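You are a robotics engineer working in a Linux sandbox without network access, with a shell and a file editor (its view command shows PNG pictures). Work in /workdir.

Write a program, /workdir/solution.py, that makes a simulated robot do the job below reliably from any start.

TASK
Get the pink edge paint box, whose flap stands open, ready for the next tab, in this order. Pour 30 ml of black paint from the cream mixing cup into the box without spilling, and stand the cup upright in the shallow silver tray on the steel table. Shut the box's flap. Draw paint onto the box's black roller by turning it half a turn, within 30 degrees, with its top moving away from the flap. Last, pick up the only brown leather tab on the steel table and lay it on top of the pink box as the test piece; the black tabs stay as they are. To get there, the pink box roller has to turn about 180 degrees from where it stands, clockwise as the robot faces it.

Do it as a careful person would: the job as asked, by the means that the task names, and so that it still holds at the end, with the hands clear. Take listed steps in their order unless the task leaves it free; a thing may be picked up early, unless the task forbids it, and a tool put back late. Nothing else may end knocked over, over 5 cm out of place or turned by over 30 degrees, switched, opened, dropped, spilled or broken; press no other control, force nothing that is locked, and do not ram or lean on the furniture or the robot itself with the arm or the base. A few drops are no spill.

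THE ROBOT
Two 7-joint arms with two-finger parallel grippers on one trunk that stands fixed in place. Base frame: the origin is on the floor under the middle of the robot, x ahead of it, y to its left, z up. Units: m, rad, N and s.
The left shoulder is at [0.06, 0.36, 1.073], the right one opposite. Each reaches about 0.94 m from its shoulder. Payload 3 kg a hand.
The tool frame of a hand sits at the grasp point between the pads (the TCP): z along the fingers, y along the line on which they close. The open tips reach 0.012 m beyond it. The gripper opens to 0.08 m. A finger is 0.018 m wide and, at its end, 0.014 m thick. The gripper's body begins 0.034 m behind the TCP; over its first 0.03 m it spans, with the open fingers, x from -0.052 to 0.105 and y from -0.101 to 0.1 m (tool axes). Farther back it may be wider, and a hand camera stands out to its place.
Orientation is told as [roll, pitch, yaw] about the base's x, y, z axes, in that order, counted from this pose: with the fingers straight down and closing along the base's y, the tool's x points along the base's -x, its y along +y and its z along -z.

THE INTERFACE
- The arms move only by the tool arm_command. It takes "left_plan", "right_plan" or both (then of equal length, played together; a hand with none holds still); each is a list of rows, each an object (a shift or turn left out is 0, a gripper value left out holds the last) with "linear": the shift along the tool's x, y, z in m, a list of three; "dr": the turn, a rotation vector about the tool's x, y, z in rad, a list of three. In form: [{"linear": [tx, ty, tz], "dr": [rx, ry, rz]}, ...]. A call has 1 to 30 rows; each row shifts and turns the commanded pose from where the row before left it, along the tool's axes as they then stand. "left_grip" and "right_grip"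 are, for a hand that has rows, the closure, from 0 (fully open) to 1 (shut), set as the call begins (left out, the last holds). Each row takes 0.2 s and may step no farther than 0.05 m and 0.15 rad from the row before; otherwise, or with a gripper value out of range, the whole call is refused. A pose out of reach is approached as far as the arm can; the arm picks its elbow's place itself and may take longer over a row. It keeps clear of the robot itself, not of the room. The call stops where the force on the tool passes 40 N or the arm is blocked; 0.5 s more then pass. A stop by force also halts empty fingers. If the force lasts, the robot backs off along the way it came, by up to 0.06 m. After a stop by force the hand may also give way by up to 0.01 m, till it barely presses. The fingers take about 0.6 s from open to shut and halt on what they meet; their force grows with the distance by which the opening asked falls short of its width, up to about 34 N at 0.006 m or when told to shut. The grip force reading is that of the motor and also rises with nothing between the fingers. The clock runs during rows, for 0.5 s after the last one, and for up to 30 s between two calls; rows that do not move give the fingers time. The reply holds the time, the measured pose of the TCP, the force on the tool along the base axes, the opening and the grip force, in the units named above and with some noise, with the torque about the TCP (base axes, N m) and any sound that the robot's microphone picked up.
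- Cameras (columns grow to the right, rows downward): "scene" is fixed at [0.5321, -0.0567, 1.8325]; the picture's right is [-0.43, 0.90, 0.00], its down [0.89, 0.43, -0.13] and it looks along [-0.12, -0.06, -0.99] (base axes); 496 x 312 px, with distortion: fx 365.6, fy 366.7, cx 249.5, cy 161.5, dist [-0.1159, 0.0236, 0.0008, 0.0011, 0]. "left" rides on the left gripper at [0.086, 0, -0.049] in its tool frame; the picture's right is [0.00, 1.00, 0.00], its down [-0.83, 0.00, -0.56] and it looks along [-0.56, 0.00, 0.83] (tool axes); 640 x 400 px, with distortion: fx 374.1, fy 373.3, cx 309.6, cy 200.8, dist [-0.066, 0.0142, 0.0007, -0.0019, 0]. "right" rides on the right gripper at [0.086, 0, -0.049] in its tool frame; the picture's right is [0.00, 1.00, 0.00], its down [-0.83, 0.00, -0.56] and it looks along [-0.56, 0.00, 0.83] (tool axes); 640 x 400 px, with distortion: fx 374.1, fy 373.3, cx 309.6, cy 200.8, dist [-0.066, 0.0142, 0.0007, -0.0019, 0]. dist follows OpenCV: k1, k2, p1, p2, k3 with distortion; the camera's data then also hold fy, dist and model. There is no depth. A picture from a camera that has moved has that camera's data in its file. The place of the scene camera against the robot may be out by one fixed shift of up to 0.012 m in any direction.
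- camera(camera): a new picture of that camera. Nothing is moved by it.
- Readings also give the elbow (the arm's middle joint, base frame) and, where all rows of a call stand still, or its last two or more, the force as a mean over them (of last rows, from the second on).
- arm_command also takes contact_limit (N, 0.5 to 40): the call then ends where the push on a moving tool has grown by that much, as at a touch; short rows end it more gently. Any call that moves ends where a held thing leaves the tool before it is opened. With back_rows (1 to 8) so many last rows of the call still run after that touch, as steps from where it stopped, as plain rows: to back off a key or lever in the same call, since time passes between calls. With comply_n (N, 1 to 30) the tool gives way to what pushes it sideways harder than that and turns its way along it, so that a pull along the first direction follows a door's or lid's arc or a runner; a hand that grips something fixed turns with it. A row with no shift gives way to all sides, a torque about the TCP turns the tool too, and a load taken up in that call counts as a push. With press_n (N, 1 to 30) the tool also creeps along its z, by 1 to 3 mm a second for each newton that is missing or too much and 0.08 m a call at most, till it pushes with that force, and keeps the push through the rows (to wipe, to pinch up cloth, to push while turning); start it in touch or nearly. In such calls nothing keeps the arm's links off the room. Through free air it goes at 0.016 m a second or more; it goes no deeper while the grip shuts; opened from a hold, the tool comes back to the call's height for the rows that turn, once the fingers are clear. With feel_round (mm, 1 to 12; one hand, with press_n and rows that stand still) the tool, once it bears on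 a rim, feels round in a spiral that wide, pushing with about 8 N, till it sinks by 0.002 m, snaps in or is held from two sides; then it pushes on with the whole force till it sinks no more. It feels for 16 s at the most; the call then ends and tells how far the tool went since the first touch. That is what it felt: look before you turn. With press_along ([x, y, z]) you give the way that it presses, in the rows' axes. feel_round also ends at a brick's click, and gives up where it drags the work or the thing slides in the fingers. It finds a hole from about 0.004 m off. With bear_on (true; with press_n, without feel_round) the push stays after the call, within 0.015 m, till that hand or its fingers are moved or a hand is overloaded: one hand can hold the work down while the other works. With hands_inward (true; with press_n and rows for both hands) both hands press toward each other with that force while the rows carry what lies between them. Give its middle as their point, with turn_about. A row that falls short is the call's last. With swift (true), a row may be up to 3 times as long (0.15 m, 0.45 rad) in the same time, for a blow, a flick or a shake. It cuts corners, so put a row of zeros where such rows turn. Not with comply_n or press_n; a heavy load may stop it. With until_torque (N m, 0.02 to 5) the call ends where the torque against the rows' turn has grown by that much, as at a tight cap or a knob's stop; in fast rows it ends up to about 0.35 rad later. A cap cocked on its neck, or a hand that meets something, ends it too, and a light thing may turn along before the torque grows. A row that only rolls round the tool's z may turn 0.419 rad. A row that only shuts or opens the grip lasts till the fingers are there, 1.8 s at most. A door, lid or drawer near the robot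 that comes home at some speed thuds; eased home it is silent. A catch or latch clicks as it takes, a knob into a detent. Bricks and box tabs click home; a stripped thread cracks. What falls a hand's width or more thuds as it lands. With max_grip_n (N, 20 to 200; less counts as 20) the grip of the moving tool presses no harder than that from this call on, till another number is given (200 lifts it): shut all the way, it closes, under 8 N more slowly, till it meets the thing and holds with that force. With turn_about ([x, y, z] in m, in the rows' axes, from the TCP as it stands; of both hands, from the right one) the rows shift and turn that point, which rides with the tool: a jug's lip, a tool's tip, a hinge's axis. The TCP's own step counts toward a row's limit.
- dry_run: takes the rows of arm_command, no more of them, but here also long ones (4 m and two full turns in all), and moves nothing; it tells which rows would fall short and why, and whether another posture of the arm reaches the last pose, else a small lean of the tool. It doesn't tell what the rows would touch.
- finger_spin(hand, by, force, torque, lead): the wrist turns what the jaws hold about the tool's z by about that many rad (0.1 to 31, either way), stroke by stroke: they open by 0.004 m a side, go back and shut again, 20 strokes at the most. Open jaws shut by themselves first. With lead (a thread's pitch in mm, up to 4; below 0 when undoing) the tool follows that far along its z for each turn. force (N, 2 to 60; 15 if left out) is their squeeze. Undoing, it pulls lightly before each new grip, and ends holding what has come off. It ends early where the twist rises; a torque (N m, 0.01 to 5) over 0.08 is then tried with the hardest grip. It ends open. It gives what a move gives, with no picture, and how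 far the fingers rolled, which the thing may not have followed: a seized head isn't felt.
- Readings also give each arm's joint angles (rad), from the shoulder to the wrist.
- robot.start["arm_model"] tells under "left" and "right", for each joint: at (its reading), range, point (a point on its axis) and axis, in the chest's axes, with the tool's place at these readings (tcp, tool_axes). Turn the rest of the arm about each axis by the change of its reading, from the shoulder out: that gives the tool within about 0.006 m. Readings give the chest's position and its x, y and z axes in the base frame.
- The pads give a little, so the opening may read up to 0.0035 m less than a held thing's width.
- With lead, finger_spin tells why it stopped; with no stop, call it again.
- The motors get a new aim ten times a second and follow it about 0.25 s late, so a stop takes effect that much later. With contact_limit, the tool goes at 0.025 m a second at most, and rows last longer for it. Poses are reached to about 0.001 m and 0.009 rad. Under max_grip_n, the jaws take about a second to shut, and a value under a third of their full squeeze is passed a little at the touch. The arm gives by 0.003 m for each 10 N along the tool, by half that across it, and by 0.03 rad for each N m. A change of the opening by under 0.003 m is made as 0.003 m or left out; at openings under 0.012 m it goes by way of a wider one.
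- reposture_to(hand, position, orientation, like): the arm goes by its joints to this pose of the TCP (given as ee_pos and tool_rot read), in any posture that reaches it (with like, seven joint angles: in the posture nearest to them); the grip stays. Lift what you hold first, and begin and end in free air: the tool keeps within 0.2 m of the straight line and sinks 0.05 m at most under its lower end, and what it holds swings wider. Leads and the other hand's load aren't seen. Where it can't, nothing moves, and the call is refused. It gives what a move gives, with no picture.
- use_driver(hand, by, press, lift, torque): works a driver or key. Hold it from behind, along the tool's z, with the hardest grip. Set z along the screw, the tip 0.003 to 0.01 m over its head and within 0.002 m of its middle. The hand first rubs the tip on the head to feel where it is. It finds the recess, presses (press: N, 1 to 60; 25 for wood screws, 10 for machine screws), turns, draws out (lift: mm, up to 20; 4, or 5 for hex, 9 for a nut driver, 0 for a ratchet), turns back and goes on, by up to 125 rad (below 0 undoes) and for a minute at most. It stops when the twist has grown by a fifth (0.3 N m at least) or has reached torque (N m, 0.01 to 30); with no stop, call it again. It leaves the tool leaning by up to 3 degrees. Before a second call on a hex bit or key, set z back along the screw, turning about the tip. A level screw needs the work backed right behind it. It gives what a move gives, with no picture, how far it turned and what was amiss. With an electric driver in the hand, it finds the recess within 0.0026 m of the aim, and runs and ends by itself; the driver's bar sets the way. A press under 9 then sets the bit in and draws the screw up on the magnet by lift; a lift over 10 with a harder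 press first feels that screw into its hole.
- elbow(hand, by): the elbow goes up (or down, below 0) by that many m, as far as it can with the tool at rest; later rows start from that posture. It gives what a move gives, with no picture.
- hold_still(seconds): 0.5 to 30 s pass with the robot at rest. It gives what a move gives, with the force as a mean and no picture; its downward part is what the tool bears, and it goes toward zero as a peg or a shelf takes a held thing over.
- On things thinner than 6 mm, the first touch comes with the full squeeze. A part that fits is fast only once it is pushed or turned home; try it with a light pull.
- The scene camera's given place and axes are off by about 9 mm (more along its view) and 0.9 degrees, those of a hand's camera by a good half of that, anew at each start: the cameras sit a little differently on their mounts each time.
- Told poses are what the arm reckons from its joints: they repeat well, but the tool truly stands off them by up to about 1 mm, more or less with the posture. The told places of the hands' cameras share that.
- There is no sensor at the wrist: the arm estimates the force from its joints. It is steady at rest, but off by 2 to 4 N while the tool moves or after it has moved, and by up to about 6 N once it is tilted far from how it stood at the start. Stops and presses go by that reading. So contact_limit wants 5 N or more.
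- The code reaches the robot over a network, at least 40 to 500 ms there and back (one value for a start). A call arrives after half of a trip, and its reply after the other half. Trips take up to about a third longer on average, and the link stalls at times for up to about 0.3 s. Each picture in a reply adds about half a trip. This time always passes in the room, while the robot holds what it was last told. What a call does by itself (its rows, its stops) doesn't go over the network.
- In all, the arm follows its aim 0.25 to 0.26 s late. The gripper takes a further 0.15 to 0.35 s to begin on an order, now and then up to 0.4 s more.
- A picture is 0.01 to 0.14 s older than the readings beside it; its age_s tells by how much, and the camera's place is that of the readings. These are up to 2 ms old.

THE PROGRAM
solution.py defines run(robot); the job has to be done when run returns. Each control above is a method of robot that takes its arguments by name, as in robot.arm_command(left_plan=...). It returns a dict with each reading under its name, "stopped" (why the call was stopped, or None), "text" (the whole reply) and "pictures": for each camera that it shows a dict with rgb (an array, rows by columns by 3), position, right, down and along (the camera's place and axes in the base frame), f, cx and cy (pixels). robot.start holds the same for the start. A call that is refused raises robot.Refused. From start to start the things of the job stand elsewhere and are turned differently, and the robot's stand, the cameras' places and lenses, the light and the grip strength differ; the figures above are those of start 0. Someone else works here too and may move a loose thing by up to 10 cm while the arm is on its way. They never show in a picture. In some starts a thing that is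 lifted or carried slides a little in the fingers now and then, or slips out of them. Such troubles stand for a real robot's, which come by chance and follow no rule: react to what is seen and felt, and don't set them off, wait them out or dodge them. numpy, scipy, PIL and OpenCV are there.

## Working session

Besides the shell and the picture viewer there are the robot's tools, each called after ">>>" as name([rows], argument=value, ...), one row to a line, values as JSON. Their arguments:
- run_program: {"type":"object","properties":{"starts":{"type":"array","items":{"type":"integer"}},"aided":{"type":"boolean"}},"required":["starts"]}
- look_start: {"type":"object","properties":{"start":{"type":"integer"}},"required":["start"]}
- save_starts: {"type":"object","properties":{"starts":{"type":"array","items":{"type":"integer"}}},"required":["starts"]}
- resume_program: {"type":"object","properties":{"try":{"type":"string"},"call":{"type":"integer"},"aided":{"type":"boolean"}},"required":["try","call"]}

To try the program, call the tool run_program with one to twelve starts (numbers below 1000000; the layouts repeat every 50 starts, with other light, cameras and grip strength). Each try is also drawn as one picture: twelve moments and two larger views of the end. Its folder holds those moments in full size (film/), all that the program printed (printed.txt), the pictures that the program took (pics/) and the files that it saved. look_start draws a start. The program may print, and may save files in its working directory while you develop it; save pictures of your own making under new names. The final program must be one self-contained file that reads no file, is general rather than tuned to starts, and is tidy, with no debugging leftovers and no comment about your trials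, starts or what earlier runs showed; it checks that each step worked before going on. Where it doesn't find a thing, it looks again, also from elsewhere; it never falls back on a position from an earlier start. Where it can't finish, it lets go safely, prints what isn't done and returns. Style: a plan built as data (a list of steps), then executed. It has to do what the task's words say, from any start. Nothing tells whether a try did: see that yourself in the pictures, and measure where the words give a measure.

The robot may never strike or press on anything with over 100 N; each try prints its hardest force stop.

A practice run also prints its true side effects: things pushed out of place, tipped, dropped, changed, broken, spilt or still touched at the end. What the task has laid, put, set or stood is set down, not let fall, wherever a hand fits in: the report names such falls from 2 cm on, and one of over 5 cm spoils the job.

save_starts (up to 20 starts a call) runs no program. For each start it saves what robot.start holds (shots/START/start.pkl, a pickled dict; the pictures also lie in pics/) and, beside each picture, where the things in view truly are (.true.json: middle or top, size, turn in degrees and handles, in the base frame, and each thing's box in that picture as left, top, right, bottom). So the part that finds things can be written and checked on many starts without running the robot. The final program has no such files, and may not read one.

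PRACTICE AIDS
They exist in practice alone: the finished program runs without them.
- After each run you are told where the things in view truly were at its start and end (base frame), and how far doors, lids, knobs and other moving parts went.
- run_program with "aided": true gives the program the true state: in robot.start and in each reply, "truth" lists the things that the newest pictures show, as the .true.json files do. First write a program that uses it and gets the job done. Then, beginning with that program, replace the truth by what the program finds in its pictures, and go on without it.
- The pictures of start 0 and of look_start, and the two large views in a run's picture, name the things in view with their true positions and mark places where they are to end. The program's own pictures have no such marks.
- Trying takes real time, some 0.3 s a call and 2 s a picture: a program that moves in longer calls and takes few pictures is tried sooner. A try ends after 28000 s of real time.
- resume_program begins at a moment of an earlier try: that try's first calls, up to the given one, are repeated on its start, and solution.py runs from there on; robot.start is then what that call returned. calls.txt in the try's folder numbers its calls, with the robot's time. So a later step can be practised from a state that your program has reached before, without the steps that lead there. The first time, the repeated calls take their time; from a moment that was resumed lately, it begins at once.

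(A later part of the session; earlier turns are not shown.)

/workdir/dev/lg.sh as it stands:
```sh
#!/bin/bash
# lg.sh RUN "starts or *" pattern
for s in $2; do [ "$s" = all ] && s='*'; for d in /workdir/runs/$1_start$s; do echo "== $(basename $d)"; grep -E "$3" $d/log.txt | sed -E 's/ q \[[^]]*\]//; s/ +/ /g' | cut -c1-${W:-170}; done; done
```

```bash
cd /workdir && cat src/60_job.py
```

```text
# ---------------------------------------------------------------- finding things

PARK = {"left": np.array([0.45, 0.33, 1.12]), "right": np.array([0.45, -0.45, 1.12])}
WORKPLACE = np.array([0.62, 0.0, TABLE])
SWEEP = [np.array([x, y, TABLE]) for x, y in ((0.45, -0.18), (0.65, -0.18), (0.85, -0.18), (0.65, 0.1), (0.45, 0.1))]
# Views of the box, as (distance, azimuth, lean, aside), that together also tell how the camera sits on the hand.
BOX_VIEWS = {"left": [(0.30, 180, 20, 0.08), (0.20, 165, 10, 0.0), (0.25, 90, 10, 0.06), (0.24, 15, 15, -0.04)],
             "right": [(0.30, 180, 30, 0.08), (0.20, 200, 20, 0.0), (0.25, 270, 15, 0.06), (0.26, 350, -10, 0.04)]}
CUP_AZIMUTH, CUP_LEAN = 350.0, 35.0


class Job:
    """The arms, and what is known so far."""

    def __init__(self, robot):
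        self.robot = robot
        self.left, self.right = Arm(robot, "left"), Arm(robot, "right")
        self.box = self.tray = self.tab = self.cup_in_hand = self.cup_stood = self.full = None
        self.rolled = self.tab_ahead = 0.0
        self.overview = View(robot.start["pictures"]["scene"])

    def scene(self):
        return View(self.robot.camera(camera="scene")["pictures"]["scene"])


def park(arm):
    arm.rise_to(0.95)
    arm.roam((PARK[arm.side], arm.azimuth, 0.0))


def watch_box(job, arm):
    """Put a hand where it sees the box and is out of the other arm's way."""
    arm.rise_to(0.95)
    arm.roam(arm.viewpoint(job.box.top, 0.55, 75 if arm.side == "left" else 285, -15))


def survey_box(job, arm):
    """Find the box and measure it from several sides, together with the mount of this arm's camera."""
    first, *others = BOX_VIEWS[arm.side]
    rough = job.box.top if job.box else pink_place(job.scene())
    flap = job.box.flap if job.box else FLAP_OPEN
    for place in ([] if rough is None else [rough]) + [p + (BOX_TOP - TABLE) * UP for p in SWEEP]:
        arm.roam(arm.viewpoint(place, *first))
        views = [arm.look()]
        seen = pink_place(views[0])
        if seen is not None and np.linalg.norm(seen - place) > 0.04:
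            arm.roam(arm.viewpoint(seen, *first))
            views = [arm.look()]
        box = spot_box(views[0], flap)
        if box:
            break
    else:
        raise Trouble("the pink box is not to be seen")
    for other in others:
        arm.roam(arm.viewpoint(box.top, *other))
        views.append(arm.look())
    job.box, mount, fitting = fit_box(views, box, arm.mount, calibrate=True)
    #DBG
    LOG(f"  box {job.box.top.round(4)} {job.box.yaw:.1f} mount {(1000 * mount).round(1)} fit {fitting:.2f} {TRUE(job, 'edge paint box', job.box.top)}")
    #END
    if fitting < 0.7:
        raise Trouble("the views of the box do not agree")
    arm.mount = mount


def box_shift(job, arm, least=0.0):
    """Look at the box again. Returns how far it has shifted, without end if unseen; less than `least` is not noted."""
    view = arm.look()
    box, _, fitting = fit_box([view], job.box, arm.mount)
    if fitting < 0.6:
        spotted = spot_box(view, job.box.flap)
        if spotted:
            box, _, fitting = fit_box([view], spotted, arm.mount)
    #DBG
    LOG(f"  box again {box.top.round(4)} {box.yaw:.1f} fit {fitting:.2f} {TRUE(job, 'edge paint box', box.top)}")
    #END
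    if fitting < 0.6:
        return math.inf
    shift = max(np.linalg.norm(box.at(0, v) - job.box.at(0, v)) for v in (-0.04, 0.04))
    if shift >= least:
        job.box = box
    return shift


def fingertips(job, arm, v, z, twist=0.0):
    """The pose with the fingertips at that spot of the box, closing across its hinge or twisted from there."""
    easy = 130.0 if arm.side == "left" else 290.0
    return job.box.at(0, v, z + TIP), easy + wrap(job.box.yaw + twist - easy, 180), 0.0


def hover_over_box(job, arm, v, twist=0.0, **options):
    """Bring the fingers over that spot of the box, following the box if it has been moved."""
    arm.rise_to(BOX_TOP + 0.08)
    for height in (0.07, 0.2, 0.07, 0.2, 0.07):
        arm.reach(fingertips(job, arm, v, height, twist), **options)
        if box_shift(job, arm) < 0.01 and height < 0.1:
            return
    raise Trouble("the box is not to be found again")


def survey_left(job):
    park(job.right)
    survey_box(job, job.left)
    park(job.left)


def survey_right(job):
    survey_box(job, job.right)


# ---------------------------------------------------------------- the cup and the paint

# The paint clings to the lip, so the cup has to tilt this much farther than its shape alone would ask.
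EXTRA_TILT = 1.9
# The last ml are poured in timed dips: how far past the onset, what a dip gives, and what each row of rest adds.
DIP_TILT, DIP_DOSE, ROW_DOSE = 4.0, 2.0, 0.6


def on_right_side(place, nearest, farthest):
    """Whether a place lies that far from the right shoulder, and away from the left arm."""
    return nearest < np.linalg.norm((place - SHOULDER["right"])[:2]) < farthest and place[1] < 0.08


def look_for_cup(job, arm, first):
    def places():
        yield from first
        park(arm)
        yield from rough_cups(job.scene(), WORKPLACE, 0.45, 0.003)
        yield from SWEEP

    for place in places():
        rim = np.array([place[0], place[1], TABLE + CUP_HEIGHT])
        if not on_right_side(rim, 0.3, 0.95):
            continue
        arm.rise_to(0.95)
        arm.roam(arm.viewpoint(rim, 0.28, CUP_AZIMUTH, 15))
        cup = standing_cup(arm.look(), rim, 0.15)
        if cup:
            return cup
    raise Trouble("the cup is not to be seen")


def cup_grasp(cup, above=0.0):
    """The pose with the pads on both sides of the cup, just under its rim."""
    return cup.rim + (above - 0.013) * UP - 0.002 * hand_axes(CUP_AZIMUTH, CUP_LEAN)[:, 2], CUP_AZIMUTH, CUP_LEAN


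def held_cup(job, pose=None):
    """The cup in the right hand, with that hand as it stands or at this pose."""
    place, axes = job.right.measured() if pose is None else (pose[0], hand_axes(*pose[1:]))
    return replace(job.cup_in_hand, rim=place + axes @ job.cup_in_hand.rim, axis=axes @ job.cup_in_hand.axis)


def note_held(job, cup):
    place, axes = job.right.measured()
    job.cup_in_hand = replace(cup, rim=axes.T @ (cup.rim - place), axis=axes.T @ cup.axis)


def holds_cup(job):
    return job.cup_in_hand is not None and job.right.read("opening") > 0.05


def measure_paint(job):
    """Look into the held cup, which is upright: note how it sits in the hand, and return the ml in it."""
    if not holds_cup(job):
        raise Trouble("the cup has slipped out of the hand")
    for reaches in ((14, 9, 6, 4, 4), (30, 20, 12, 7, 4, 4), (45, 30, 18, 10, 6, 4, 4)):
        cup = fit_cup(job.right.look(), held_cup(job), (0.005, 0.003, 0.05, 0.02), reaches)
        if cup:
            note_held(job, cup)
            #DBG
            LOG(f"  held {(1000 * job.cup_in_hand.rim).round(1)} lean {upright_lean(job):.2f} side {np.degrees(job.cup_in_hand.axis[1]):.2f} depth {1000 * cup.depth:.2f} ml {millilitres(cup.depth):.2f} {TRUE(job, 'mixing cup', cup.rim - cup.axis * .045)}")
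            #END
            return millilitres(cup.depth)
        job.right.wait(1.0)
    raise Trouble("the paint in the cup cannot be measured")


def upright_lean(job):
    return math.degrees(math.atan2(job.cup_in_hand.axis[0], -job.cup_in_hand.axis[2]))


def carrying(job, rim, azimuth, tilt=0.0):
    """The pose that has the middle of the held cup's rim there, with the cup tilted forward by `tilt`."""
    lean = upright_lean(job) - tilt
    return rim - hand_axes(azimuth, lean) @ job.cup_in_hand.rim, azimuth, lean


def pouring(job, lip, tilt):
    """The pose that has the held cup's lip there, tilted along the box's hinge."""
    azimuth = 360 + wrap(job.box.yaw, 180)
    forward = heading(azimuth) * math.cos(math.radians(tilt)) - UP * math.sin(math.radians(tilt))
    return carrying(job, lip - CUP_RADIUS * forward, azimuth, tilt)


def pick_up_cup(job):
    arm = job.right
    if holds_cup(job):
        return
    job.cup_in_hand = None
    places = [job.cup_stood.rim] if job.cup_stood else rough_cups(job.overview, WORKPLACE, 0.45, 0.003)
    cup = look_for_cup(job, arm, places)
    for _ in range(5):
        job.cup_stood = cup
        arm.reach(cup_grasp(cup, 0.06), opening=FULL_OPENING, max_grip_n=200)
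        seen = standing_cup(arm.look(), cup.rim, 0.04)
        #DBG
        LOG(f"  cup {cup.rim.round(4)} {TRUE(job, 'mixing cup', cup.rim)} hover {seen and TRUE(job, 'mixing cup', seen.rim)}")
        #END
        if seen and np.linalg.norm(seen.rim - cup.rim) < 0.01:
            break
        cup = seen or look_for_cup(job, arm, [cup.rim])
    else:
        raise Trouble("the cup does not stay in its place")
    job.cup_stood = cup = seen
    arm.reach(cup_grasp(cup, 0.035))
    blocked = arm.go(cup_grasp(cup), contact_limit=TOUCH + 2)
    between = not blocked and fit_cup(arm.look(), cup, (0.005, 0.003, 0.01, 0.001), (14, 9, 6, 4))
    if between and np.linalg.norm((between.rim - cup.rim)[:2]) < 0.004:
        arm.wait(1.6, opening=0.0)
    if not 0.055 < arm.read("opening") < 0.075:
        arm.wait(1.0, opening=FULL_OPENING)
        arm.go(cup_grasp(cup, 0.08), speed=0.1)
        raise Trouble("the cup was not between the fingers")
    note_held(job, replace(between, squash=0.05))
    arm.reach(arm.raised(0.02), arm.raised(0.11), speed=0.08)
    measure_paint(job)


def dosing(volume, missing):
    """The tilts, row by row, that pour most of what is missing from a cup that holds `volume` ml."""
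    onset = tilt_to_keep(volume)
    if missing > 10:
        tilt, rising, resting = tilt_to_keep(volume - missing + 5) + EXTRA_TILT, 18, 27
    else:
        tilt, rising, resting = onset + DIP_TILT, 7, int(np.clip(round((missing - DIP_DOSE) / ROW_DOSE), 0, 7))
    return np.r_[np.linspace(onset - 4, tilt, rising + 1), [tilt] * resting, np.linspace(tilt, onset - 4, 6)[1:]]


def tip_cup(job, tilts):
    """Take the cup through these tilts over the fill opening, and bring it back upright."""
    def lip(ahead=0.0, above=0.0):
        return job.box.at(-0.012, 0.037, 0.047) + ahead * heading(wrap(job.box.yaw, 180)) + above * UP

    arm, start = job.right, job.right.pose
    dry = min(tilts[0] - 8, 50.0)
    for _ in range(4):
        arm.reach(pouring(job, lip(0.12, 0.11), min(dry, 35.0)), pouring(job, lip(0.05, 0.08), dry), speed=0.1, spin=18)
        if box_shift(job, job.left, 0.006) < 0.006:
            break
    else:
        raise Trouble("the box does not stay in its place")
    arm.reach(pouring(job, lip(0.0, 0.03), dry), pouring(job, lip(0.0, 0.008), dry + 3), speed=0.06, spin=10)
    arm.reach(pouring(job, lip(), tilts[0]), speed=0.03, spin=8)
    arm.go(*[pouring(job, lip(), tilt) for tilt in tilts[1:]], pouring(job, lip(0.0, 0.008), dry + 3), spin=12)
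    arm.go(*[pouring(job, lip(0.0, 0.008), dry + 3)] * 3, spin=12)
    arm.reach(pouring(job, lip(0.0, 0.03), dry), pouring(job, lip(0.05, 0.08), dry),
              pouring(job, lip(0.12, 0.11), min(dry, 35.0)), start, speed=0.1, spin=18)


def pour(job):
    pick_up_cup(job)
    watch_box(job, job.left)
    arm = job.right
    arm.rise_to(BOX_TOP + 0.12, speed=0.08)
    rim = job.box.top + [0.0, 0.0, 0.14] + max(0.16, 0.52 - job.box.top[0]) * heading(0)
    arm.reach(carrying(job, rim, CUP_AZIMUTH), speed=0.1, spin=10)
    arm.wait(1.0)
    left = measure_paint(job)
    if job.full is None:
        job.full = left
    for _ in range(7):
        missing = DOSE - (job.full - left)
        if missing < 0.6 * DIP_DOSE:
            break
        tip_cup(job, dosing(left, missing))
        arm.wait(3.0)
        left = measure_paint(job)
        #DBG
        LOG(f"  poured {job.full - left:.2f} of {job.full:.1f}, missed {missing:.2f}")
        #END
    print(f"Poured {job.full - left:.1f} ml.")
    if abs(job.full - left - DOSE) > 4:
        raise Trouble(f"{job.full - left:.0f} ml went into the box")


def hidden_by_cup(job, view):
    """Mask of what the held cup and the fingers cover in the right hand's picture."""
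    mask = np.zeros(view.rgb.shape[:2], np.uint8)
    rim = held_cup(job).outlines(view)[0]
    cv2.fillConvexPoly(mask, cv2.convexHull((rim + 12 * outward(rim)).astype(np.int32)), 1)
    return mask


def look_for_tray(job, first):
    def places():
        yield from (tray.middle for tray in first)
        yield from (tray.middle for tray in rough_trays(job.scene(), WORKPLACE, 0.45, 0.003))
        yield from SWEEP[1:3]

    arm = job.right
    for place in places():
        if not on_right_side(place, 0.55, 1.0):
            continue
        arm.go(carrying(job, np.array([place[0], place[1], TABLE + 0.3]) - 0.14 * heading(CUP_AZIMUTH), CUP_AZIMUTH),
               speed=0.12, spin=10)
        view = arm.look()
        trays = rough_trays(view, place, 0.12, 0.002, hidden=hidden_by_cup(job, view))
        if trays:
            return trays[0]
    raise Trouble("the tray is not to be seen")


def in_tray(tray, place):
    """A place in the tray's own axes."""
    return (turn(UP * math.radians(tray.yaw)).T @ (place - tray.middle))[:2]


def set_cup_down(job, foot, azimuth):
    """Lower the held cup until it stands at `foot`, and let go of it."""
    arm = job.right
    arm.reach(carrying(job, foot + (CUP_HEIGHT + 0.022) * UP, azimuth), speed=0.08, spin=10)
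    for _ in range(2):
        met = arm.lower_to_touch(arm.aim[2] - (held_cup(job).foot[2] - foot[2]) - 0.008, speed=0.01)
        #DBG
        LOG(f"  foot {held_cup(job).foot.round(4)} met {met} {TRUE(job, 'mixing cup', held_cup(job).rim - held_cup(job).axis * .045)}")
        #END
        if met and held_cup(job).foot[2] < foot[2] + 0.006:
            break
    else:
        arm.go(arm.raised(0.05), speed=0.08)
        raise Trouble("the cup did not come to stand at the right height")
    job.cup_stood, job.cup_in_hand = held_cup(job), None
    arm.wait(1.2, opening=FULL_OPENING)
    arm.go(arm.raised(0.035), speed=0.05)
    arm.go(arm.raised(0.04), speed=0.1)


def stand_cup_in_tray(job):
    pick_up_cup(job)
    arm = job.right
    for _ in range(4):
        job.tray = look_for_tray(job, [job.tray] if job.tray else rough_trays(job.overview, WORKPLACE, 0.45, 0.003))
        #DBG
        LOG(f"  tray {TRUE(job, 'drying tray', job.tray.middle)}")
        #END
        nearer = np.clip(0.1 * in_tray(job.tray, SHOULDER["right"]), [-0.025, -0.012], [0.025, 0.012])
        foot = job.tray.middle + turn(UP * math.radians(job.tray.yaw)) @ [*nearer, TABLE + 0.001 - TRAY_RIM]
        arm.reach(carrying(job, foot + (CUP_HEIGHT + 0.06) * UP, 360.0), speed=0.12, spin=10)
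        measure_paint(job)
        view = arm.look()
        shape = outline(np.array(TRAY_SIZE) - 0.003, 0.012, job.tray.yaw)
        score = match_outlines(view, job.tray.middle, 0.006, 0.001, [shape], hidden_by_cup(job, view))[0][0]
        #DBG
        LOG(f"  tray still {score:.2f}")
        #END
        if score > 0.2:
            break
    else:
        raise Trouble("the tray does not stay in its place")
    set_cup_down(job, foot, 360.0)
    arm.roam(arm.viewpoint(job.tray.middle, 0.3, CUP_AZIMUTH, 25))
    view = arm.look()
    cup, trays = standing_cup(view, job.cup_stood.rim, 0.03), rough_trays(view, job.tray.middle, 0.05, 0.002, 0.5)
    if not cup or not trays or (np.abs(in_tray(trays[0], cup.foot)) > np.array(TRAY_SIZE) / 2 - 0.03).any():
        raise Trouble("the cup is not seen standing in the tray")
    watch_box(job, arm)


# ---------------------------------------------------------------- the flap and the roller

# The closed fingers' way, as (v, z) of their tips, from behind the open flap to just over the shut one.
FLAP_WAY = [(-0.04, 0.035), (0.015, 0.035), (0.025, 0.03), (0.035, 0.02), (0.043, 0.01)]
ROLLER_STROKES = 4
ROLLER_PRESS = 0.0015


def flap_covers_opening(job, view):
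    spots = job.box.place([(u, v, 0.0) for u in np.linspace(-0.03, 0.03, 9) for v in np.linspace(0.02, 0.052, 7)])
    rgb = view.colours(spots)
    return (pinkness(rgb) > 0.12 * rgb[:, 0] + 6).sum() > 0.7 * len(spots)


def shut_flap(job):
    arm = job.left
    hover_over_box(job, arm, FLAP_WAY[0][0], opening=0.0, max_grip_n=20)
    arm.reach(*[fingertips(job, arm, v, z) for v, z in FLAP_WAY], speed=0.04)
    for _ in range(2):
        met = arm.lower_to_touch(BOX_TOP + TIP - 0.005, speed=0.01)
        shut = met and met < BOX_TOP + TIP + 0.003
        if shut:
            break
    arm.go(arm.raised(0.03), fingertips(job, arm, 0.02, 0.1), speed=0.1)
    #DBG
    LOG(f"  flap met {met} {TRUE(job, 'pink paint box flap')}")
    #END
    if not shut or not flap_covers_opening(job, arm.look()):
        raise Trouble("the flap is not shut")
    job.box = replace(job.box, flap=0.0)


def turn_roller(job):
    """Stroke the roller's top away from the flap with the closed fingers."""
    arm, top = job.left, 0.005
    hover_over_box(job, arm, ROLLER_V, opening=0.0)
    stroke = math.radians(ROLLER_TURN) * ROLLER_RADIUS / ROLLER_STROKES
    for _ in range(ROLLER_STROKES + 3):
        length = min(stroke, math.radians(ROLLER_TURN - job.rolled) * ROLLER_RADIUS)
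        if length < 0.003:
            break
        arm.reach(fingertips(job, arm, ROLLER_V + length / 2, top + 0.008), speed=0.08)
        met = arm.lower_to_touch(BOX_TOP + TIP + top - 0.004, speed=0.01)
        if met and met < BOX_TOP + TIP + top + 0.003:
            arm.go(arm.raised(-ROLLER_PRESS), speed=0.005)
            start = arm.measured()[0]
            #DBG
            LOG(f"  pressed {start[2] - met:.4f} {arm.read('contact_force')}")
            #END
            arm.go((arm.aim + job.box.at(0, -length) - job.box.top, arm.azimuth, 0.0), speed=0.015)
            job.rolled += math.degrees((start - arm.measured()[0]) @ heading(job.box.yaw + 90) / ROLLER_RADIUS)
        arm.go(arm.raised(0.009), speed=0.03)
        #DBG
        LOG(f"  roller met {met} rolled {job.rolled:.1f} {TRUE(job, 'pink box roller')}")
        #END
    arm.go(fingertips(job, arm, 0.0, 0.1), speed=0.1)
    if box_shift(job, arm) > 0.02 or abs(job.rolled - ROLLER_TURN) > 15:
        raise Trouble("the roller has not followed the fingers")
    print(f"Turned the roller by {job.rolled:.0f} degrees.")
```

```bash
cd /workdir && dev/lg.sh 062 "424 426" "STEP lay|pinch|free|tab " | cut -c1-150 | head -60; cat runs/062_start424/printed.txt; cat runs/062_start426/printed.txt
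```

```text
== 062_start424
STEP lay the brown tab on the box
 tab [0.4165 0.1291 0.752 ] -143 
 pinch tips 0.7506 aside 0.0 lying 1.5 ends [1.9 7.2] opening 0.0297 
 pinch tips 0.7506 aside 0.001 lying 0.8 ends [3.6 8.9] opening 0.0297 
 pinch aside -0.001 MISSED opening 0.0246 
STEP lay the brown tab on the box
STEP lay the brown tab on the box
STEP lay the brown tab on the box
STEP lay the brown tab on the box
== 062_start426
STEP lay the brown tab on the box
 tab [0.448 0.2969 0.752 ] 89 
 pinch tips 0.7506 aside 0.0 lying -0.1 ends [2.4 3. ] opening 0.0301 
 pinch tips 0.7506 aside 0.001 lying 0.3 ends [2.1 3.6] opening 0.0301 
 pinch tips 0.7506 aside -0.001 lying 1.1 ends [4.3 8.6] opening 0.0298 
 pinch tips 0.7506 aside 0.0 lying 1.0 ends [0.7 3.2] opening 0.0301 
 tab [0.4489 0.2975 0.752 ] 89 
 pinch tips 0.7506 aside 0.0 lying -0.2 ends [0.1 0.4] opening 0.0301 
 pinch tips 0.7506 aside 0.001 lying 0.8 ends [1.8 9.2] opening 0.0295 
 pinch tips 0.7506 aside -0.001 lying 0.4 ends [2. 4.7] opening 0.0301 
 pinch tips 0.7506 aside 0.0 lying 0.8 ends [2.4 8. ] opening 0.0298 
 tab [0.4502 0.2983 0.752 ] 89 
 pinch tips 0.7505 aside 0.0 lying 0.0 ends [-0.2 0.1] opening 0.0301 
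 pinch tips 0.7505 aside 0.001 lying 0.2 ends [2. 9.4] opening 0.0295 
 pinch tips 0.7505 aside -0.001 lying 1.3 ends [1.5 2.8] opening 0.0301 
 pinch tips 0.7505 aside 0.0 lying 1.5 ends [1.5 2.7] opening 0.0301 
 tab [0.4515 0.2988 0.752 ] 88 
 pinch tips 0.7504 aside 0.0 lying -0.0 ends [2.3 2.7] opening 0.0301 
 pinch tips 0.7504 aside 0.001 lying 0.4 ends [1.6 2.8] opening 0.0301 
 pinch aside -0.001 MISSED opening 0.0251 
 tab [0.4507 0.2769 0.752 ] 88 
 free blocked 178 twist 0.0 at 0.7565
 free blocked 178 twist 0.0 at 0.7565
 free? [0.4473 0.2772 0.7657] 
 tab [0.452 0.2865 0.7657] 116 
 pinch aside 0.0 MISSED opening 0.0251 
 tab [0.4526 0.2855 0.7657] 116 
 pinch aside 0.0 MISSED opening 0.0251 
 tab [0.4528 0.2852 0.7657] 117 
 pinch aside 0.0 MISSED opening 0.0251 
 tab [0.4529 0.2854 0.7657] 117 
 pinch aside 0.0 MISSED opening 0.0251 
 tab [0.4528 0.285 0.7657] 116 
 pinch aside 0.0 MISSED opening 0.0251 
STEP lay the brown tab on the box
 tab [0.4529 0.2852 0.7657] 117 
 pinch aside 0.0 MISSED opening 0.0251 
 tab [0.4529 0.2851 0.7657] 117 
 pinch aside 0.0 MISSED opening 0.0251 
 tab [0.4529 0.2853 0.7657] 117 
 pinch aside 0.0 MISSED opening 0.0251 
 tab [0.4526 0.2853 0.7657] 117 
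 pinch aside 0.0 MISSED opening 0.0251 
 tab [0.4529 0.2851 0.7657] 116 
 pinch aside 0.0 MISSED opening 0.0251 
 tab [0.4527 0.2853 0.7657] 116 
 pinch aside 0.0 MISSED opening 0.0251 
 tab [0.4528 0.2851 0.7657] 117 
 pinch aside 0.0 MISSED opening 0.0251 
Poured 31.3 ml.
Turned the roller by 178 degrees.
Trying to lay the brown tab on the box: the brown tab is not to be seen.
Trying to lay the brown tab on the box: the brown tab is not to be seen.
Trying to lay the brown tab on the box: the brown tab is not to be seen.
Trying to lay the brown tab on the box: the brown tab is not to be seen.
Trying to lay the brown tab on the box: the brown tab is not to be seen.
Not done: lay the brown tab on the box.
Poured 29.1 ml.
Turned the roller by 173 degrees.
Trying to lay the brown tab on the box: the tab cannot be taken.
Trying to lay the brown tab on the box: the tab cannot be taken.
Trying to lay the brown tab on the box: the tab cannot be taken.
Trying to lay the brown tab on the box: the tab cannot be taken.
Trying to lay the brown tab on the box: the tab cannot be taken.
Not done: lay the brown tab on the box.
```

```bash
cd /workdir && ls runs/062_start426 runs/062_start426/film | head -40; ls runs/062_start426/pics | wc -l; grep -n -A14 "free?" runs/062_start426/log.txt | sed -E 's/ q \[[^]]*\]//' | cut -c1-200 | head -50; ls runs/062_start426/pics | sed -n '95,125p'
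```

```text
runs/062_start426:
calls.txt
film
film.png
log.txt
pics
printed.txt
solution.py

runs/062_start426/film:
00_0s.png
01_35s.png
02_94s.png
03_140s.png
04_199s.png
05_281s.png
06_435s.png
07_600s.png
08_744s.png
09_870s.png
10_1074s.png
11_1239s.png
300
266:  free? [0.4473 0.2772 0.7657] 
267-l t=443.6 [0.4622 0.2766 0.8841] az 178 ln 20.0 err [-0.1 -0.5 -0.6] 0.3 F [-0.1, 0.1, -1.1] op 0.0422 
268-  tabs [(0.35, [0.452, 0.2865], 116), (0.33, [0.4521, 0.2865], 117), (0.3, [0.452, 0.2865], 117), (0.24, [0.4521, 0.2865], 117)]
269-  tab [0.452  0.2865 0.7657] 116 
270-l t=446.3 [0.4556 0.2883 0.8527] az 206 ln 0.0 err [-0.2  0.6  0. ] 0.3 F [0.3, 1.2, -1.0] op 0.0422 
271-l t=450.2 [0.4555 0.2886 0.7807] az 206 ln 0.0 err [-0.7  0.2 -0.4] 0.3 F [2.3, 0.4, -0.9] op 0.0422 
272-l t=453.5 [0.4552 0.2887 0.7717] az 206 ln 0.0 err [ 0.3 -0.2  0.5] 0.3 F [1.6, 0.6, -1.0] op 0.0422 
273-l t=454.6 [0.4553 0.2886 0.772 ] az 206 ln 0.0 err [0.1 0.1 0.3] 0.3 F [2.1, -0.3, -0.6] op 0.0422 
274-l t=457.2 [0.4554 0.2886 0.7721] az 206 ln 0.0 err [0.1 0.1 0.2] 0.2 F [2.2, -0.2, -0.6] op 0.0251 
275-l t=458.8 [0.4554 0.2887 0.7832] az 206 ln 0.0 err [-0.4  0.2  0. ] 0.5 F [1.5, -0.1, -3.1] op 0.0251 
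276-  pinch aside 0.0 MISSED opening 0.0251 
277-l t=460.4 [0.4552 0.2888 0.7832] az 206 ln 0.0 err [-0.3  0.3 -0.2] 0.3 F [-0.2, -0.2, -2.2] op 0.0422 
278-l t=461.7 [0.4551 0.2889 0.8457] az 206 ln 0.0 err [ 0.1 -0.3 -0.4] 0.2 F [0.7, 0.9, -1.9] op 0.0422 
279-l t=463.3 [0.4654 0.2932 0.8841] az 206 ln 20.0 err [-0.3 -0.7  0.1] 0.3 F [0.4, -0.4, -1.1] op 0.0422 
280-  tabs [(0.35, [0.4526, 0.2855], 116), (0.33, [0.4527, 0.2855], 117), (0.3, [0.4526, 0.2855], 117), (0.23, [0.4526, 0.2855], 117)]
197_left.json
197_left.png
202_left.json
202_left.png
205_left.json
205_left.png
211_left.json
211_left.png
217_left.json
217_left.png
220_left.json
220_left.png
224_left.json
224_left.png
228_left.json
228_left.png
232_left.json
232_left.png
235_left.json
235_left.png
239_left.json
239_left.png
243_left.json
243_left.png
249_left.json
249_left.png
255_left.json
255_left.png
258_left.json
258_left.png
262_left.json
```

```bash
cd /workdir && grep -n -E "^ *2[4-7][0-9]" runs/062_start426/calls.txt | cut -c1-90 | head -40; python -c "
from PIL import Image
import glob
fs=['232','239','255','258','262']
fs=[f for f in sorted(glob.glob('runs/062_start426/pics/*_left.png')) if 235<=int(f.split('/')[-1][:3])<=280][:9]
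W=Image.new('RGB',(640*3,400*3))
for i,f in enumerate(fs): W.paste(Image.open(f),(640*(i%3),400*(i//3)))
W.resize((1600,1000)).save('/tmp/m426.png'); print(fs)"
```

```text
240:240 420.9 s camera
241:241 422.7 s arm_command
242:242 426.5 s arm_command
243:243 428.5 s arm_command
244:244 429.8 s arm_command
245:245 431.0 s arm_command
246:246 434.8 s arm_command
247:247 436.7 s arm_command
248:248 438.0 s arm_command
249:249 440.2 s arm_command
250:250 440.7 s camera
251:251 443.6 s arm_command
252:252 444.0 s camera
253:253 446.3 s arm_command
254:254 450.2 s arm_command
255:255 453.5 s arm_command
256:256 454.6 s arm_command
257:257 455.0 s camera
258:258 457.2 s arm_command
259:259 458.8 s arm_command
260:260 460.4 s arm_command
261:261 461.7 s arm_command
262:262 463.3 s arm_command
263:263 463.7 s camera
264:264 465.5 s arm_command
265:265 469.3 s arm_command
266:266 472.6 s arm_command
267:267 473.8 s arm_command
268:268 474.2 s camera
269:269 476.4 s arm_command
270:270 477.7 s arm_command
271:271 479.2 s arm_command
272:272 480.6 s arm_command
273:273 482.3 s arm_command
274:274 482.7 s camera
275:275 484.6 s arm_command
276:276 488.4 s arm_command
277:277 491.8 s arm_command
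278:278 492.9 s arm_command
279:279 493.4 s camera
['runs/062_start426/pics/235_left.png', 'runs/062_start426/pics/239_left.png', 'runs/062_start426/pics/243_left.png', 'runs/062_start426/pics/249_left.png', 'runs/062_start426/pics/255_left.png', 'runs/062_start426/pics/258_left.png', 'runs/062_start426/pics/262_left.png', 'runs/062_start426/pics/265_left.png', 'runs/062_start426/pics/269_left.png']
```

View /tmp/m426.png

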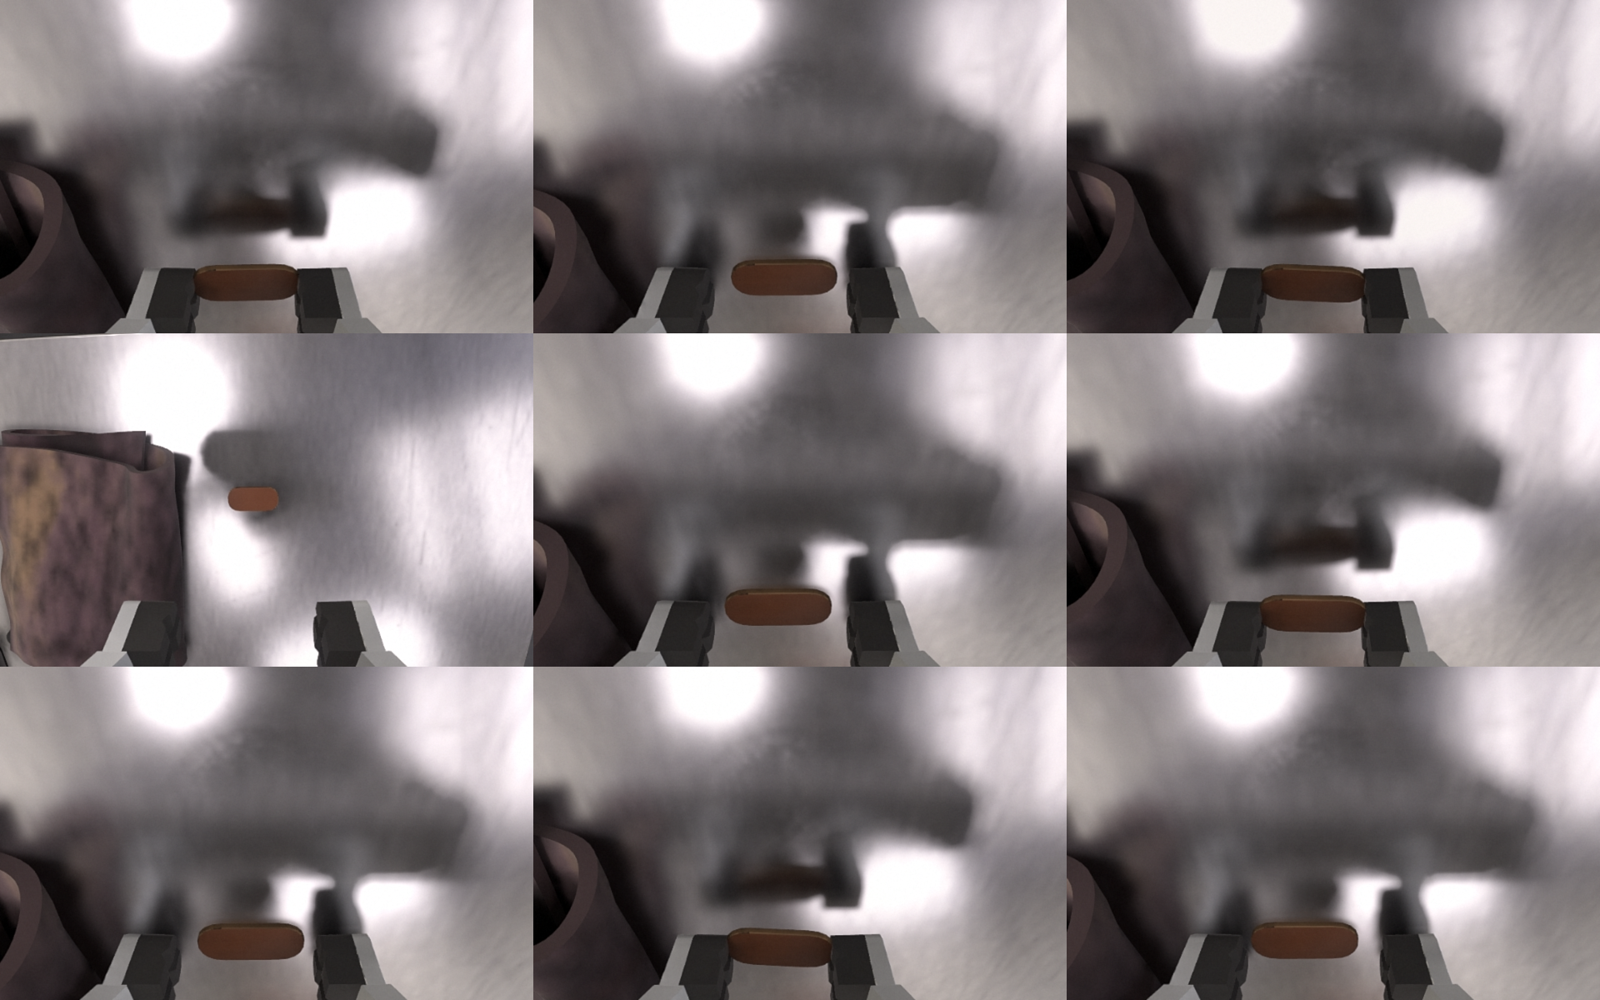

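```bash
cd /workdir && python -c "
from PIL import Image
import glob
fs=[f for f in sorted(glob.glob('runs/062_start426/pics/*_left.png')) if 269<=int(f.split('/')[-1][:3])<=330][:9]
W=Image.new('RGB',(640*3,400*3))
for i,f in enumerate(fs): W.paste(Image.open(f),(640*(i%3),400*(i//3)))
W.resize((1600,1000)).save('/tmp/m426.png'); print(fs)"; sed -n 245,266p runs/062_start426/log.txt | sed -E 's/ q \[[^]]*\]//' | cut -c1-200
```

```text
['runs/062_start426/pics/269_left.png', 'runs/062_start426/pics/276_left.png', 'runs/062_start426/pics/278_left.png', 'runs/062_start426/pics/289_left.png', 'runs/062_start426/pics/291_left.png', 'runs/062_start426/pics/296_left.png', 'runs/062_start426/pics/303_left.png', 'runs/062_start426/pics/308_left.png', 'runs/062_start426/pics/314_left.png']
l t=413.8 [0.4556 0.3002 0.7733] az 178 ln 0.1 err [-0.7  0.2 -0.4] 0.1 F [0.2, 0.0, -2.1] op 0.0251 
  pinch aside -0.001 MISSED opening 0.0251 
l t=415.7 [0.4553 0.3003 0.7731] az 178 ln 0.1 err [-0.2  0.  -0.2] 0.1 F [0.4, -0.1, -2.2] op 0.0422 
l t=417.1 [0.4552 0.3003 0.832 ] az 178 ln 0.1 err [-0.3 -0.4 -0.1] 0.1 F [1.6, 0.2, -2.1] op 0.0422 
l t=418.6 [0.4665 0.2983 0.8704] az 178 ln 20.0 err [ 0.6 -0.1  0.5] 0.4 F [2.3, 0.8, -1.5] op 0.0422 
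  tabs [(0.33, [0.4507, 0.2766], 89), (0.3, [0.4507, 0.2766], 89), (0.28, [0.4507, 0.2766], 89), (0.22, [0.4507, 0.2767], 88)]
l t=420.4 [0.4656 0.2763 0.8704] az 179 ln 20.0 err [-0.6 -0.5  0.5] 0.3 F [0.8, 0.2, -0.3] op 0.0422 
  tabs [(0.34, [0.4507, 0.2769], 88), (0.34, [0.4507, 0.2769], 87), (0.27, [0.4506, 0.2769], 87), (0.27, [0.4506, 0.2769], 88)]
  tab [0.4507 0.2769 0.752 ] 88 
l t=422.7 [0.4547 0.2767 0.839 ] az 178 ln 0.0 err [ 0.  -0.3 -0.1] 0.4 F [0.0, 0.2, -0.5] op 0.0422 
l t=426.5 [0.4547 0.2766 0.767 ] az 178 ln 0.0 err [0.4 0.1 1.3] 0.2 F [-0.8, 1.0, 2.5] op 0.0418 
l t=428.5 [0.4548 0.2766 0.758 ] az 178 ln 0.0 err [ 0.6  0.1 10.5] 0.3 F [1.0, 0.1, 2.5] op 0.0422 MISS stopped in row 5 (left hand): the force on the tool changed by as much as was asked; the c
  free blocked 178 twist 0.0 at 0.7565
l t=429.8 [0.4547 0.2767 0.839 ] az 178 ln 0.0 err [-0.9 -0.8 -1.9] 0.5 F [1.4, 0.0, -2.1] op 0.0422 
l t=431.0 [0.4457 0.2771 0.839 ] az 178 ln 0.0 err [ 0.1  0.2 -0.2] 0.5 F [1.5, -0.4, -1.7] op 0.0422 
l t=434.8 [0.4457 0.2772 0.7669] az 178 ln 0.0 err [ 0.1 -0.7  1.4] 0.3 F [-0.4, 0.9, 4.7] op 0.0418 
l t=436.7 [0.4457 0.2769 0.758 ] az 178 ln 0.0 err [ 0.6 -0.2 10.5] 0.4 F [0.2, 0.7, 1.9] op 0.0422 MISS stopped in row 5 (left hand): the force on the tool changed by as much as was asked; the c
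  free blocked 178 twist 0.0 at 0.7565
l t=438.0 [0.4457 0.2771 0.839 ] az 178 ln 0.0 err [-1.1 -0.6 -1. ] 0.5 F [1.5, 1.5, -1.9] op 0.0422 
l t=440.2 [0.4098 0.2682 0.8979] az 178 ln -10.0 err [ 0.3 -1.4  0. ] 0.4 F [2.4, 0.3, -3.6] op 0.0422 
  tabs [(0.4, [0.4559, 0.286], 118), (0.38, [0.4559, 0.286], 117), (0.37, [0.4559, 0.2861], 117), (0.31, [0.4559, 0.286], 117)]
  free? [0.4473 0.2772 0.7657] 
```

View /tmp/m426.png

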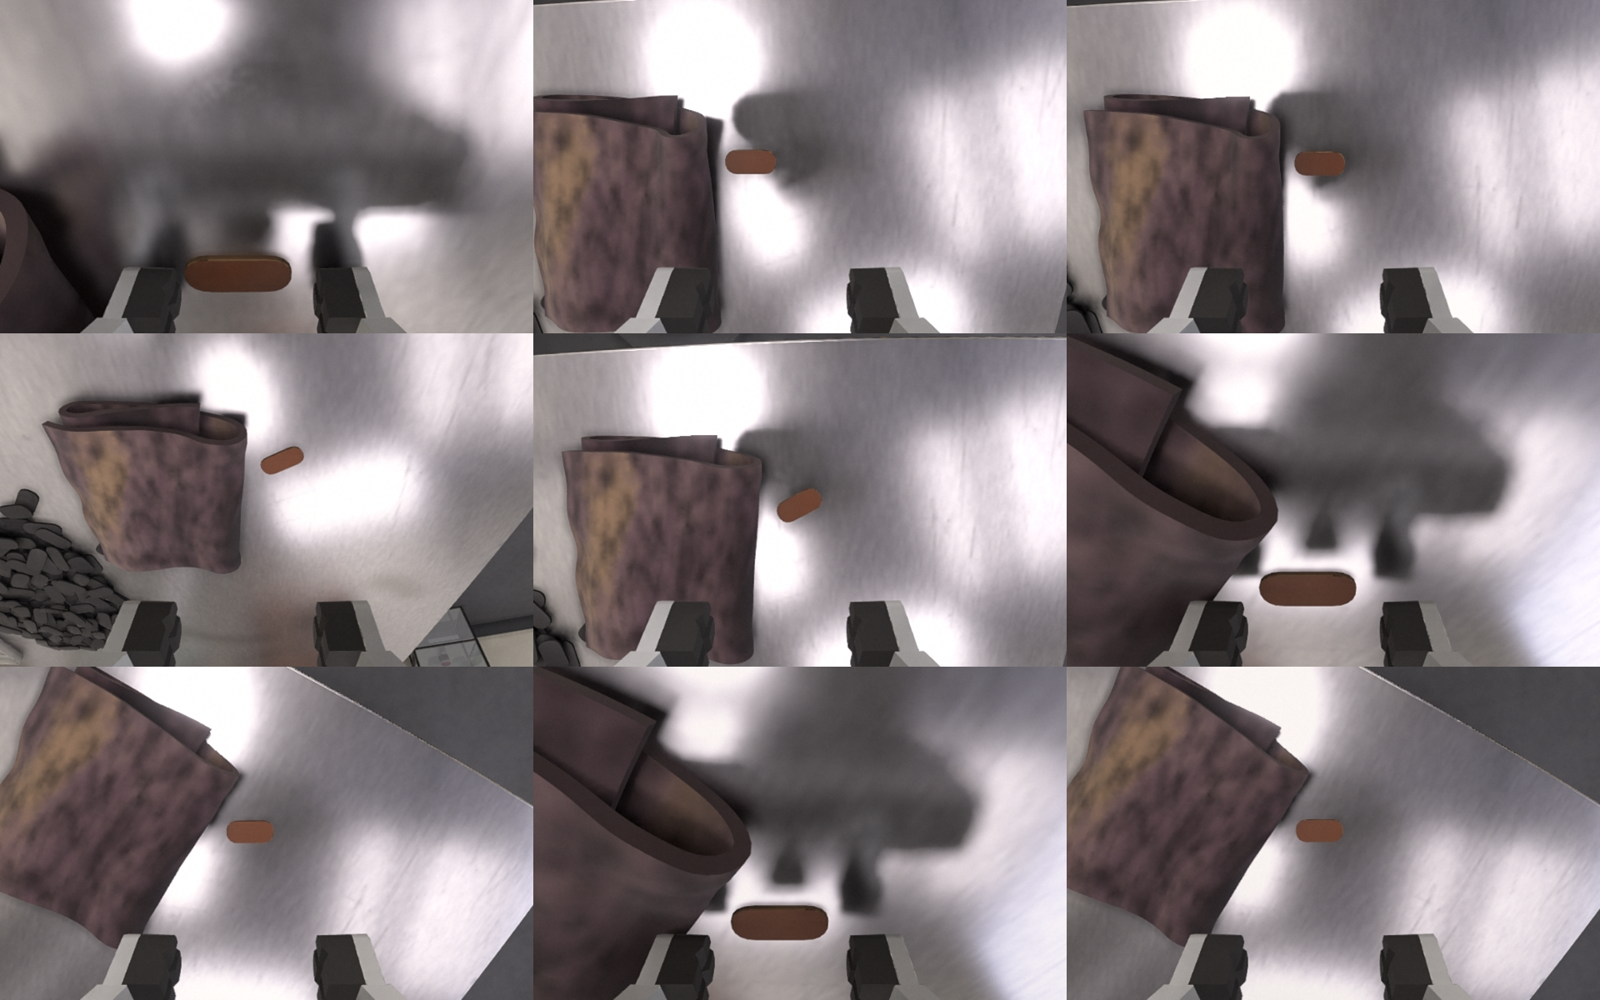

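```bash
cd /workdir && python -c "
from PIL import Image
import glob
fs=sorted(glob.glob('runs/062_start424/pics/*_left.png'))
print(len(fs), [f[-12:-9] for f in fs])
fs=fs[-28:-19]
W=Image.new('RGB',(640*3,400*3))
for i,f in enumerate(fs): W.paste(Image.open(f),(640*(i%3),400*(i//3)))
W.resize((1600,1000)).save('/tmp/m424.png'); print(fs)"; grep -A16 "MISSED" runs/062_start424/log.txt | sed -E 's/ q \[[^]]*\]//' | cut -c1-200
```

```text
53 ['000', '004', '006', '009', '011', '043', '057', '085', '090', '092', '117', '120', '122', '128', '131', '135', '139', '143', '150', '153', '155', '157', '159', '162', '164', '167', '169', '171', '174', '176', '178', '181', '183', '186', '188', '190', '192', '195', '198', '200', '202', '204', '206', '210', '212', '214', '216', '218', '221', '224', '226', '228', '230']
['runs/062_start424/pics/167_left.png', 'runs/062_start424/pics/169_left.png', 'runs/062_start424/pics/171_left.png', 'runs/062_start424/pics/174_left.png', 'runs/062_start424/pics/176_left.png', 'runs/062_start424/pics/178_left.png', 'runs/062_start424/pics/181_left.png', 'runs/062_start424/pics/183_left.png', 'runs/062_start424/pics/186_left.png']
  pinch aside -0.001 MISSED opening 0.0246 
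l t=187.2 [0.42   0.1276 0.7738] az 127 ln -0.2 err [-0.1 -0.  -0.1] 0.2 F [0.5, 0.5, -0.3] op 0.0416 
l t=188.2 [0.42   0.1276 0.832 ] az 127 ln -0.2 err [-0.7  0.3 -0.1] 0.3 F [0.5, 0.7, -2.0] op 0.0416 
l t=189.4 [0.4255 0.1172 0.8704] az 127 ln 20.0 err [ 0.2 -0.2  0.1] 0.2 F [1.1, -0.2, -1.4] op 0.0416 
  tabs []
l t=190.3 [0.4256 0.1171 0.9   ] az 127 ln 20.0 err [-0.4 -0.   0.2] 0.3 F [-0.4, -0.1, -1.0] op 0.0416 
l t=192.3 [0.4368 0.1256 1.0655] az 170 ln 30.0 err [-0.  -0.7 -0. ] 0.3 F [-0.5, -0.3, -2.5] op 0.0416 
  tabs []
l t=193.9 [0.5625 0.212  1.0655] az 170 ln 30.0 err [-0.2 -0.1  0.1] 0.3 F [-1.2, 0.4, -0.2] op 0.0416 
  tabs []
l t=195.8 [ 0.5579 -0.025   1.0655] az 170 ln 30.0 err [-0.1 -0.3  0.6] 0.2 F [-1.1, 0.2, -0.9] op 0.0416 
  tabs []
l t=198.2 [0.6635 0.2359 1.0655] az 170 ln 30.0 err [ 0.  -0.4 -1. ] 0.3 F [-0.3, -2.0, -2.2] op 0.0416 
  tabs []
l t=200.0 [0.6051 0.0567 1.0655] az 170 ln 30.0 err [ 0.6 -0.1 -0.6] 0.3 F [0.1, 0.6, -1.8] op 0.0416 
  tabs []
STEP lay the brown tab on the box
```

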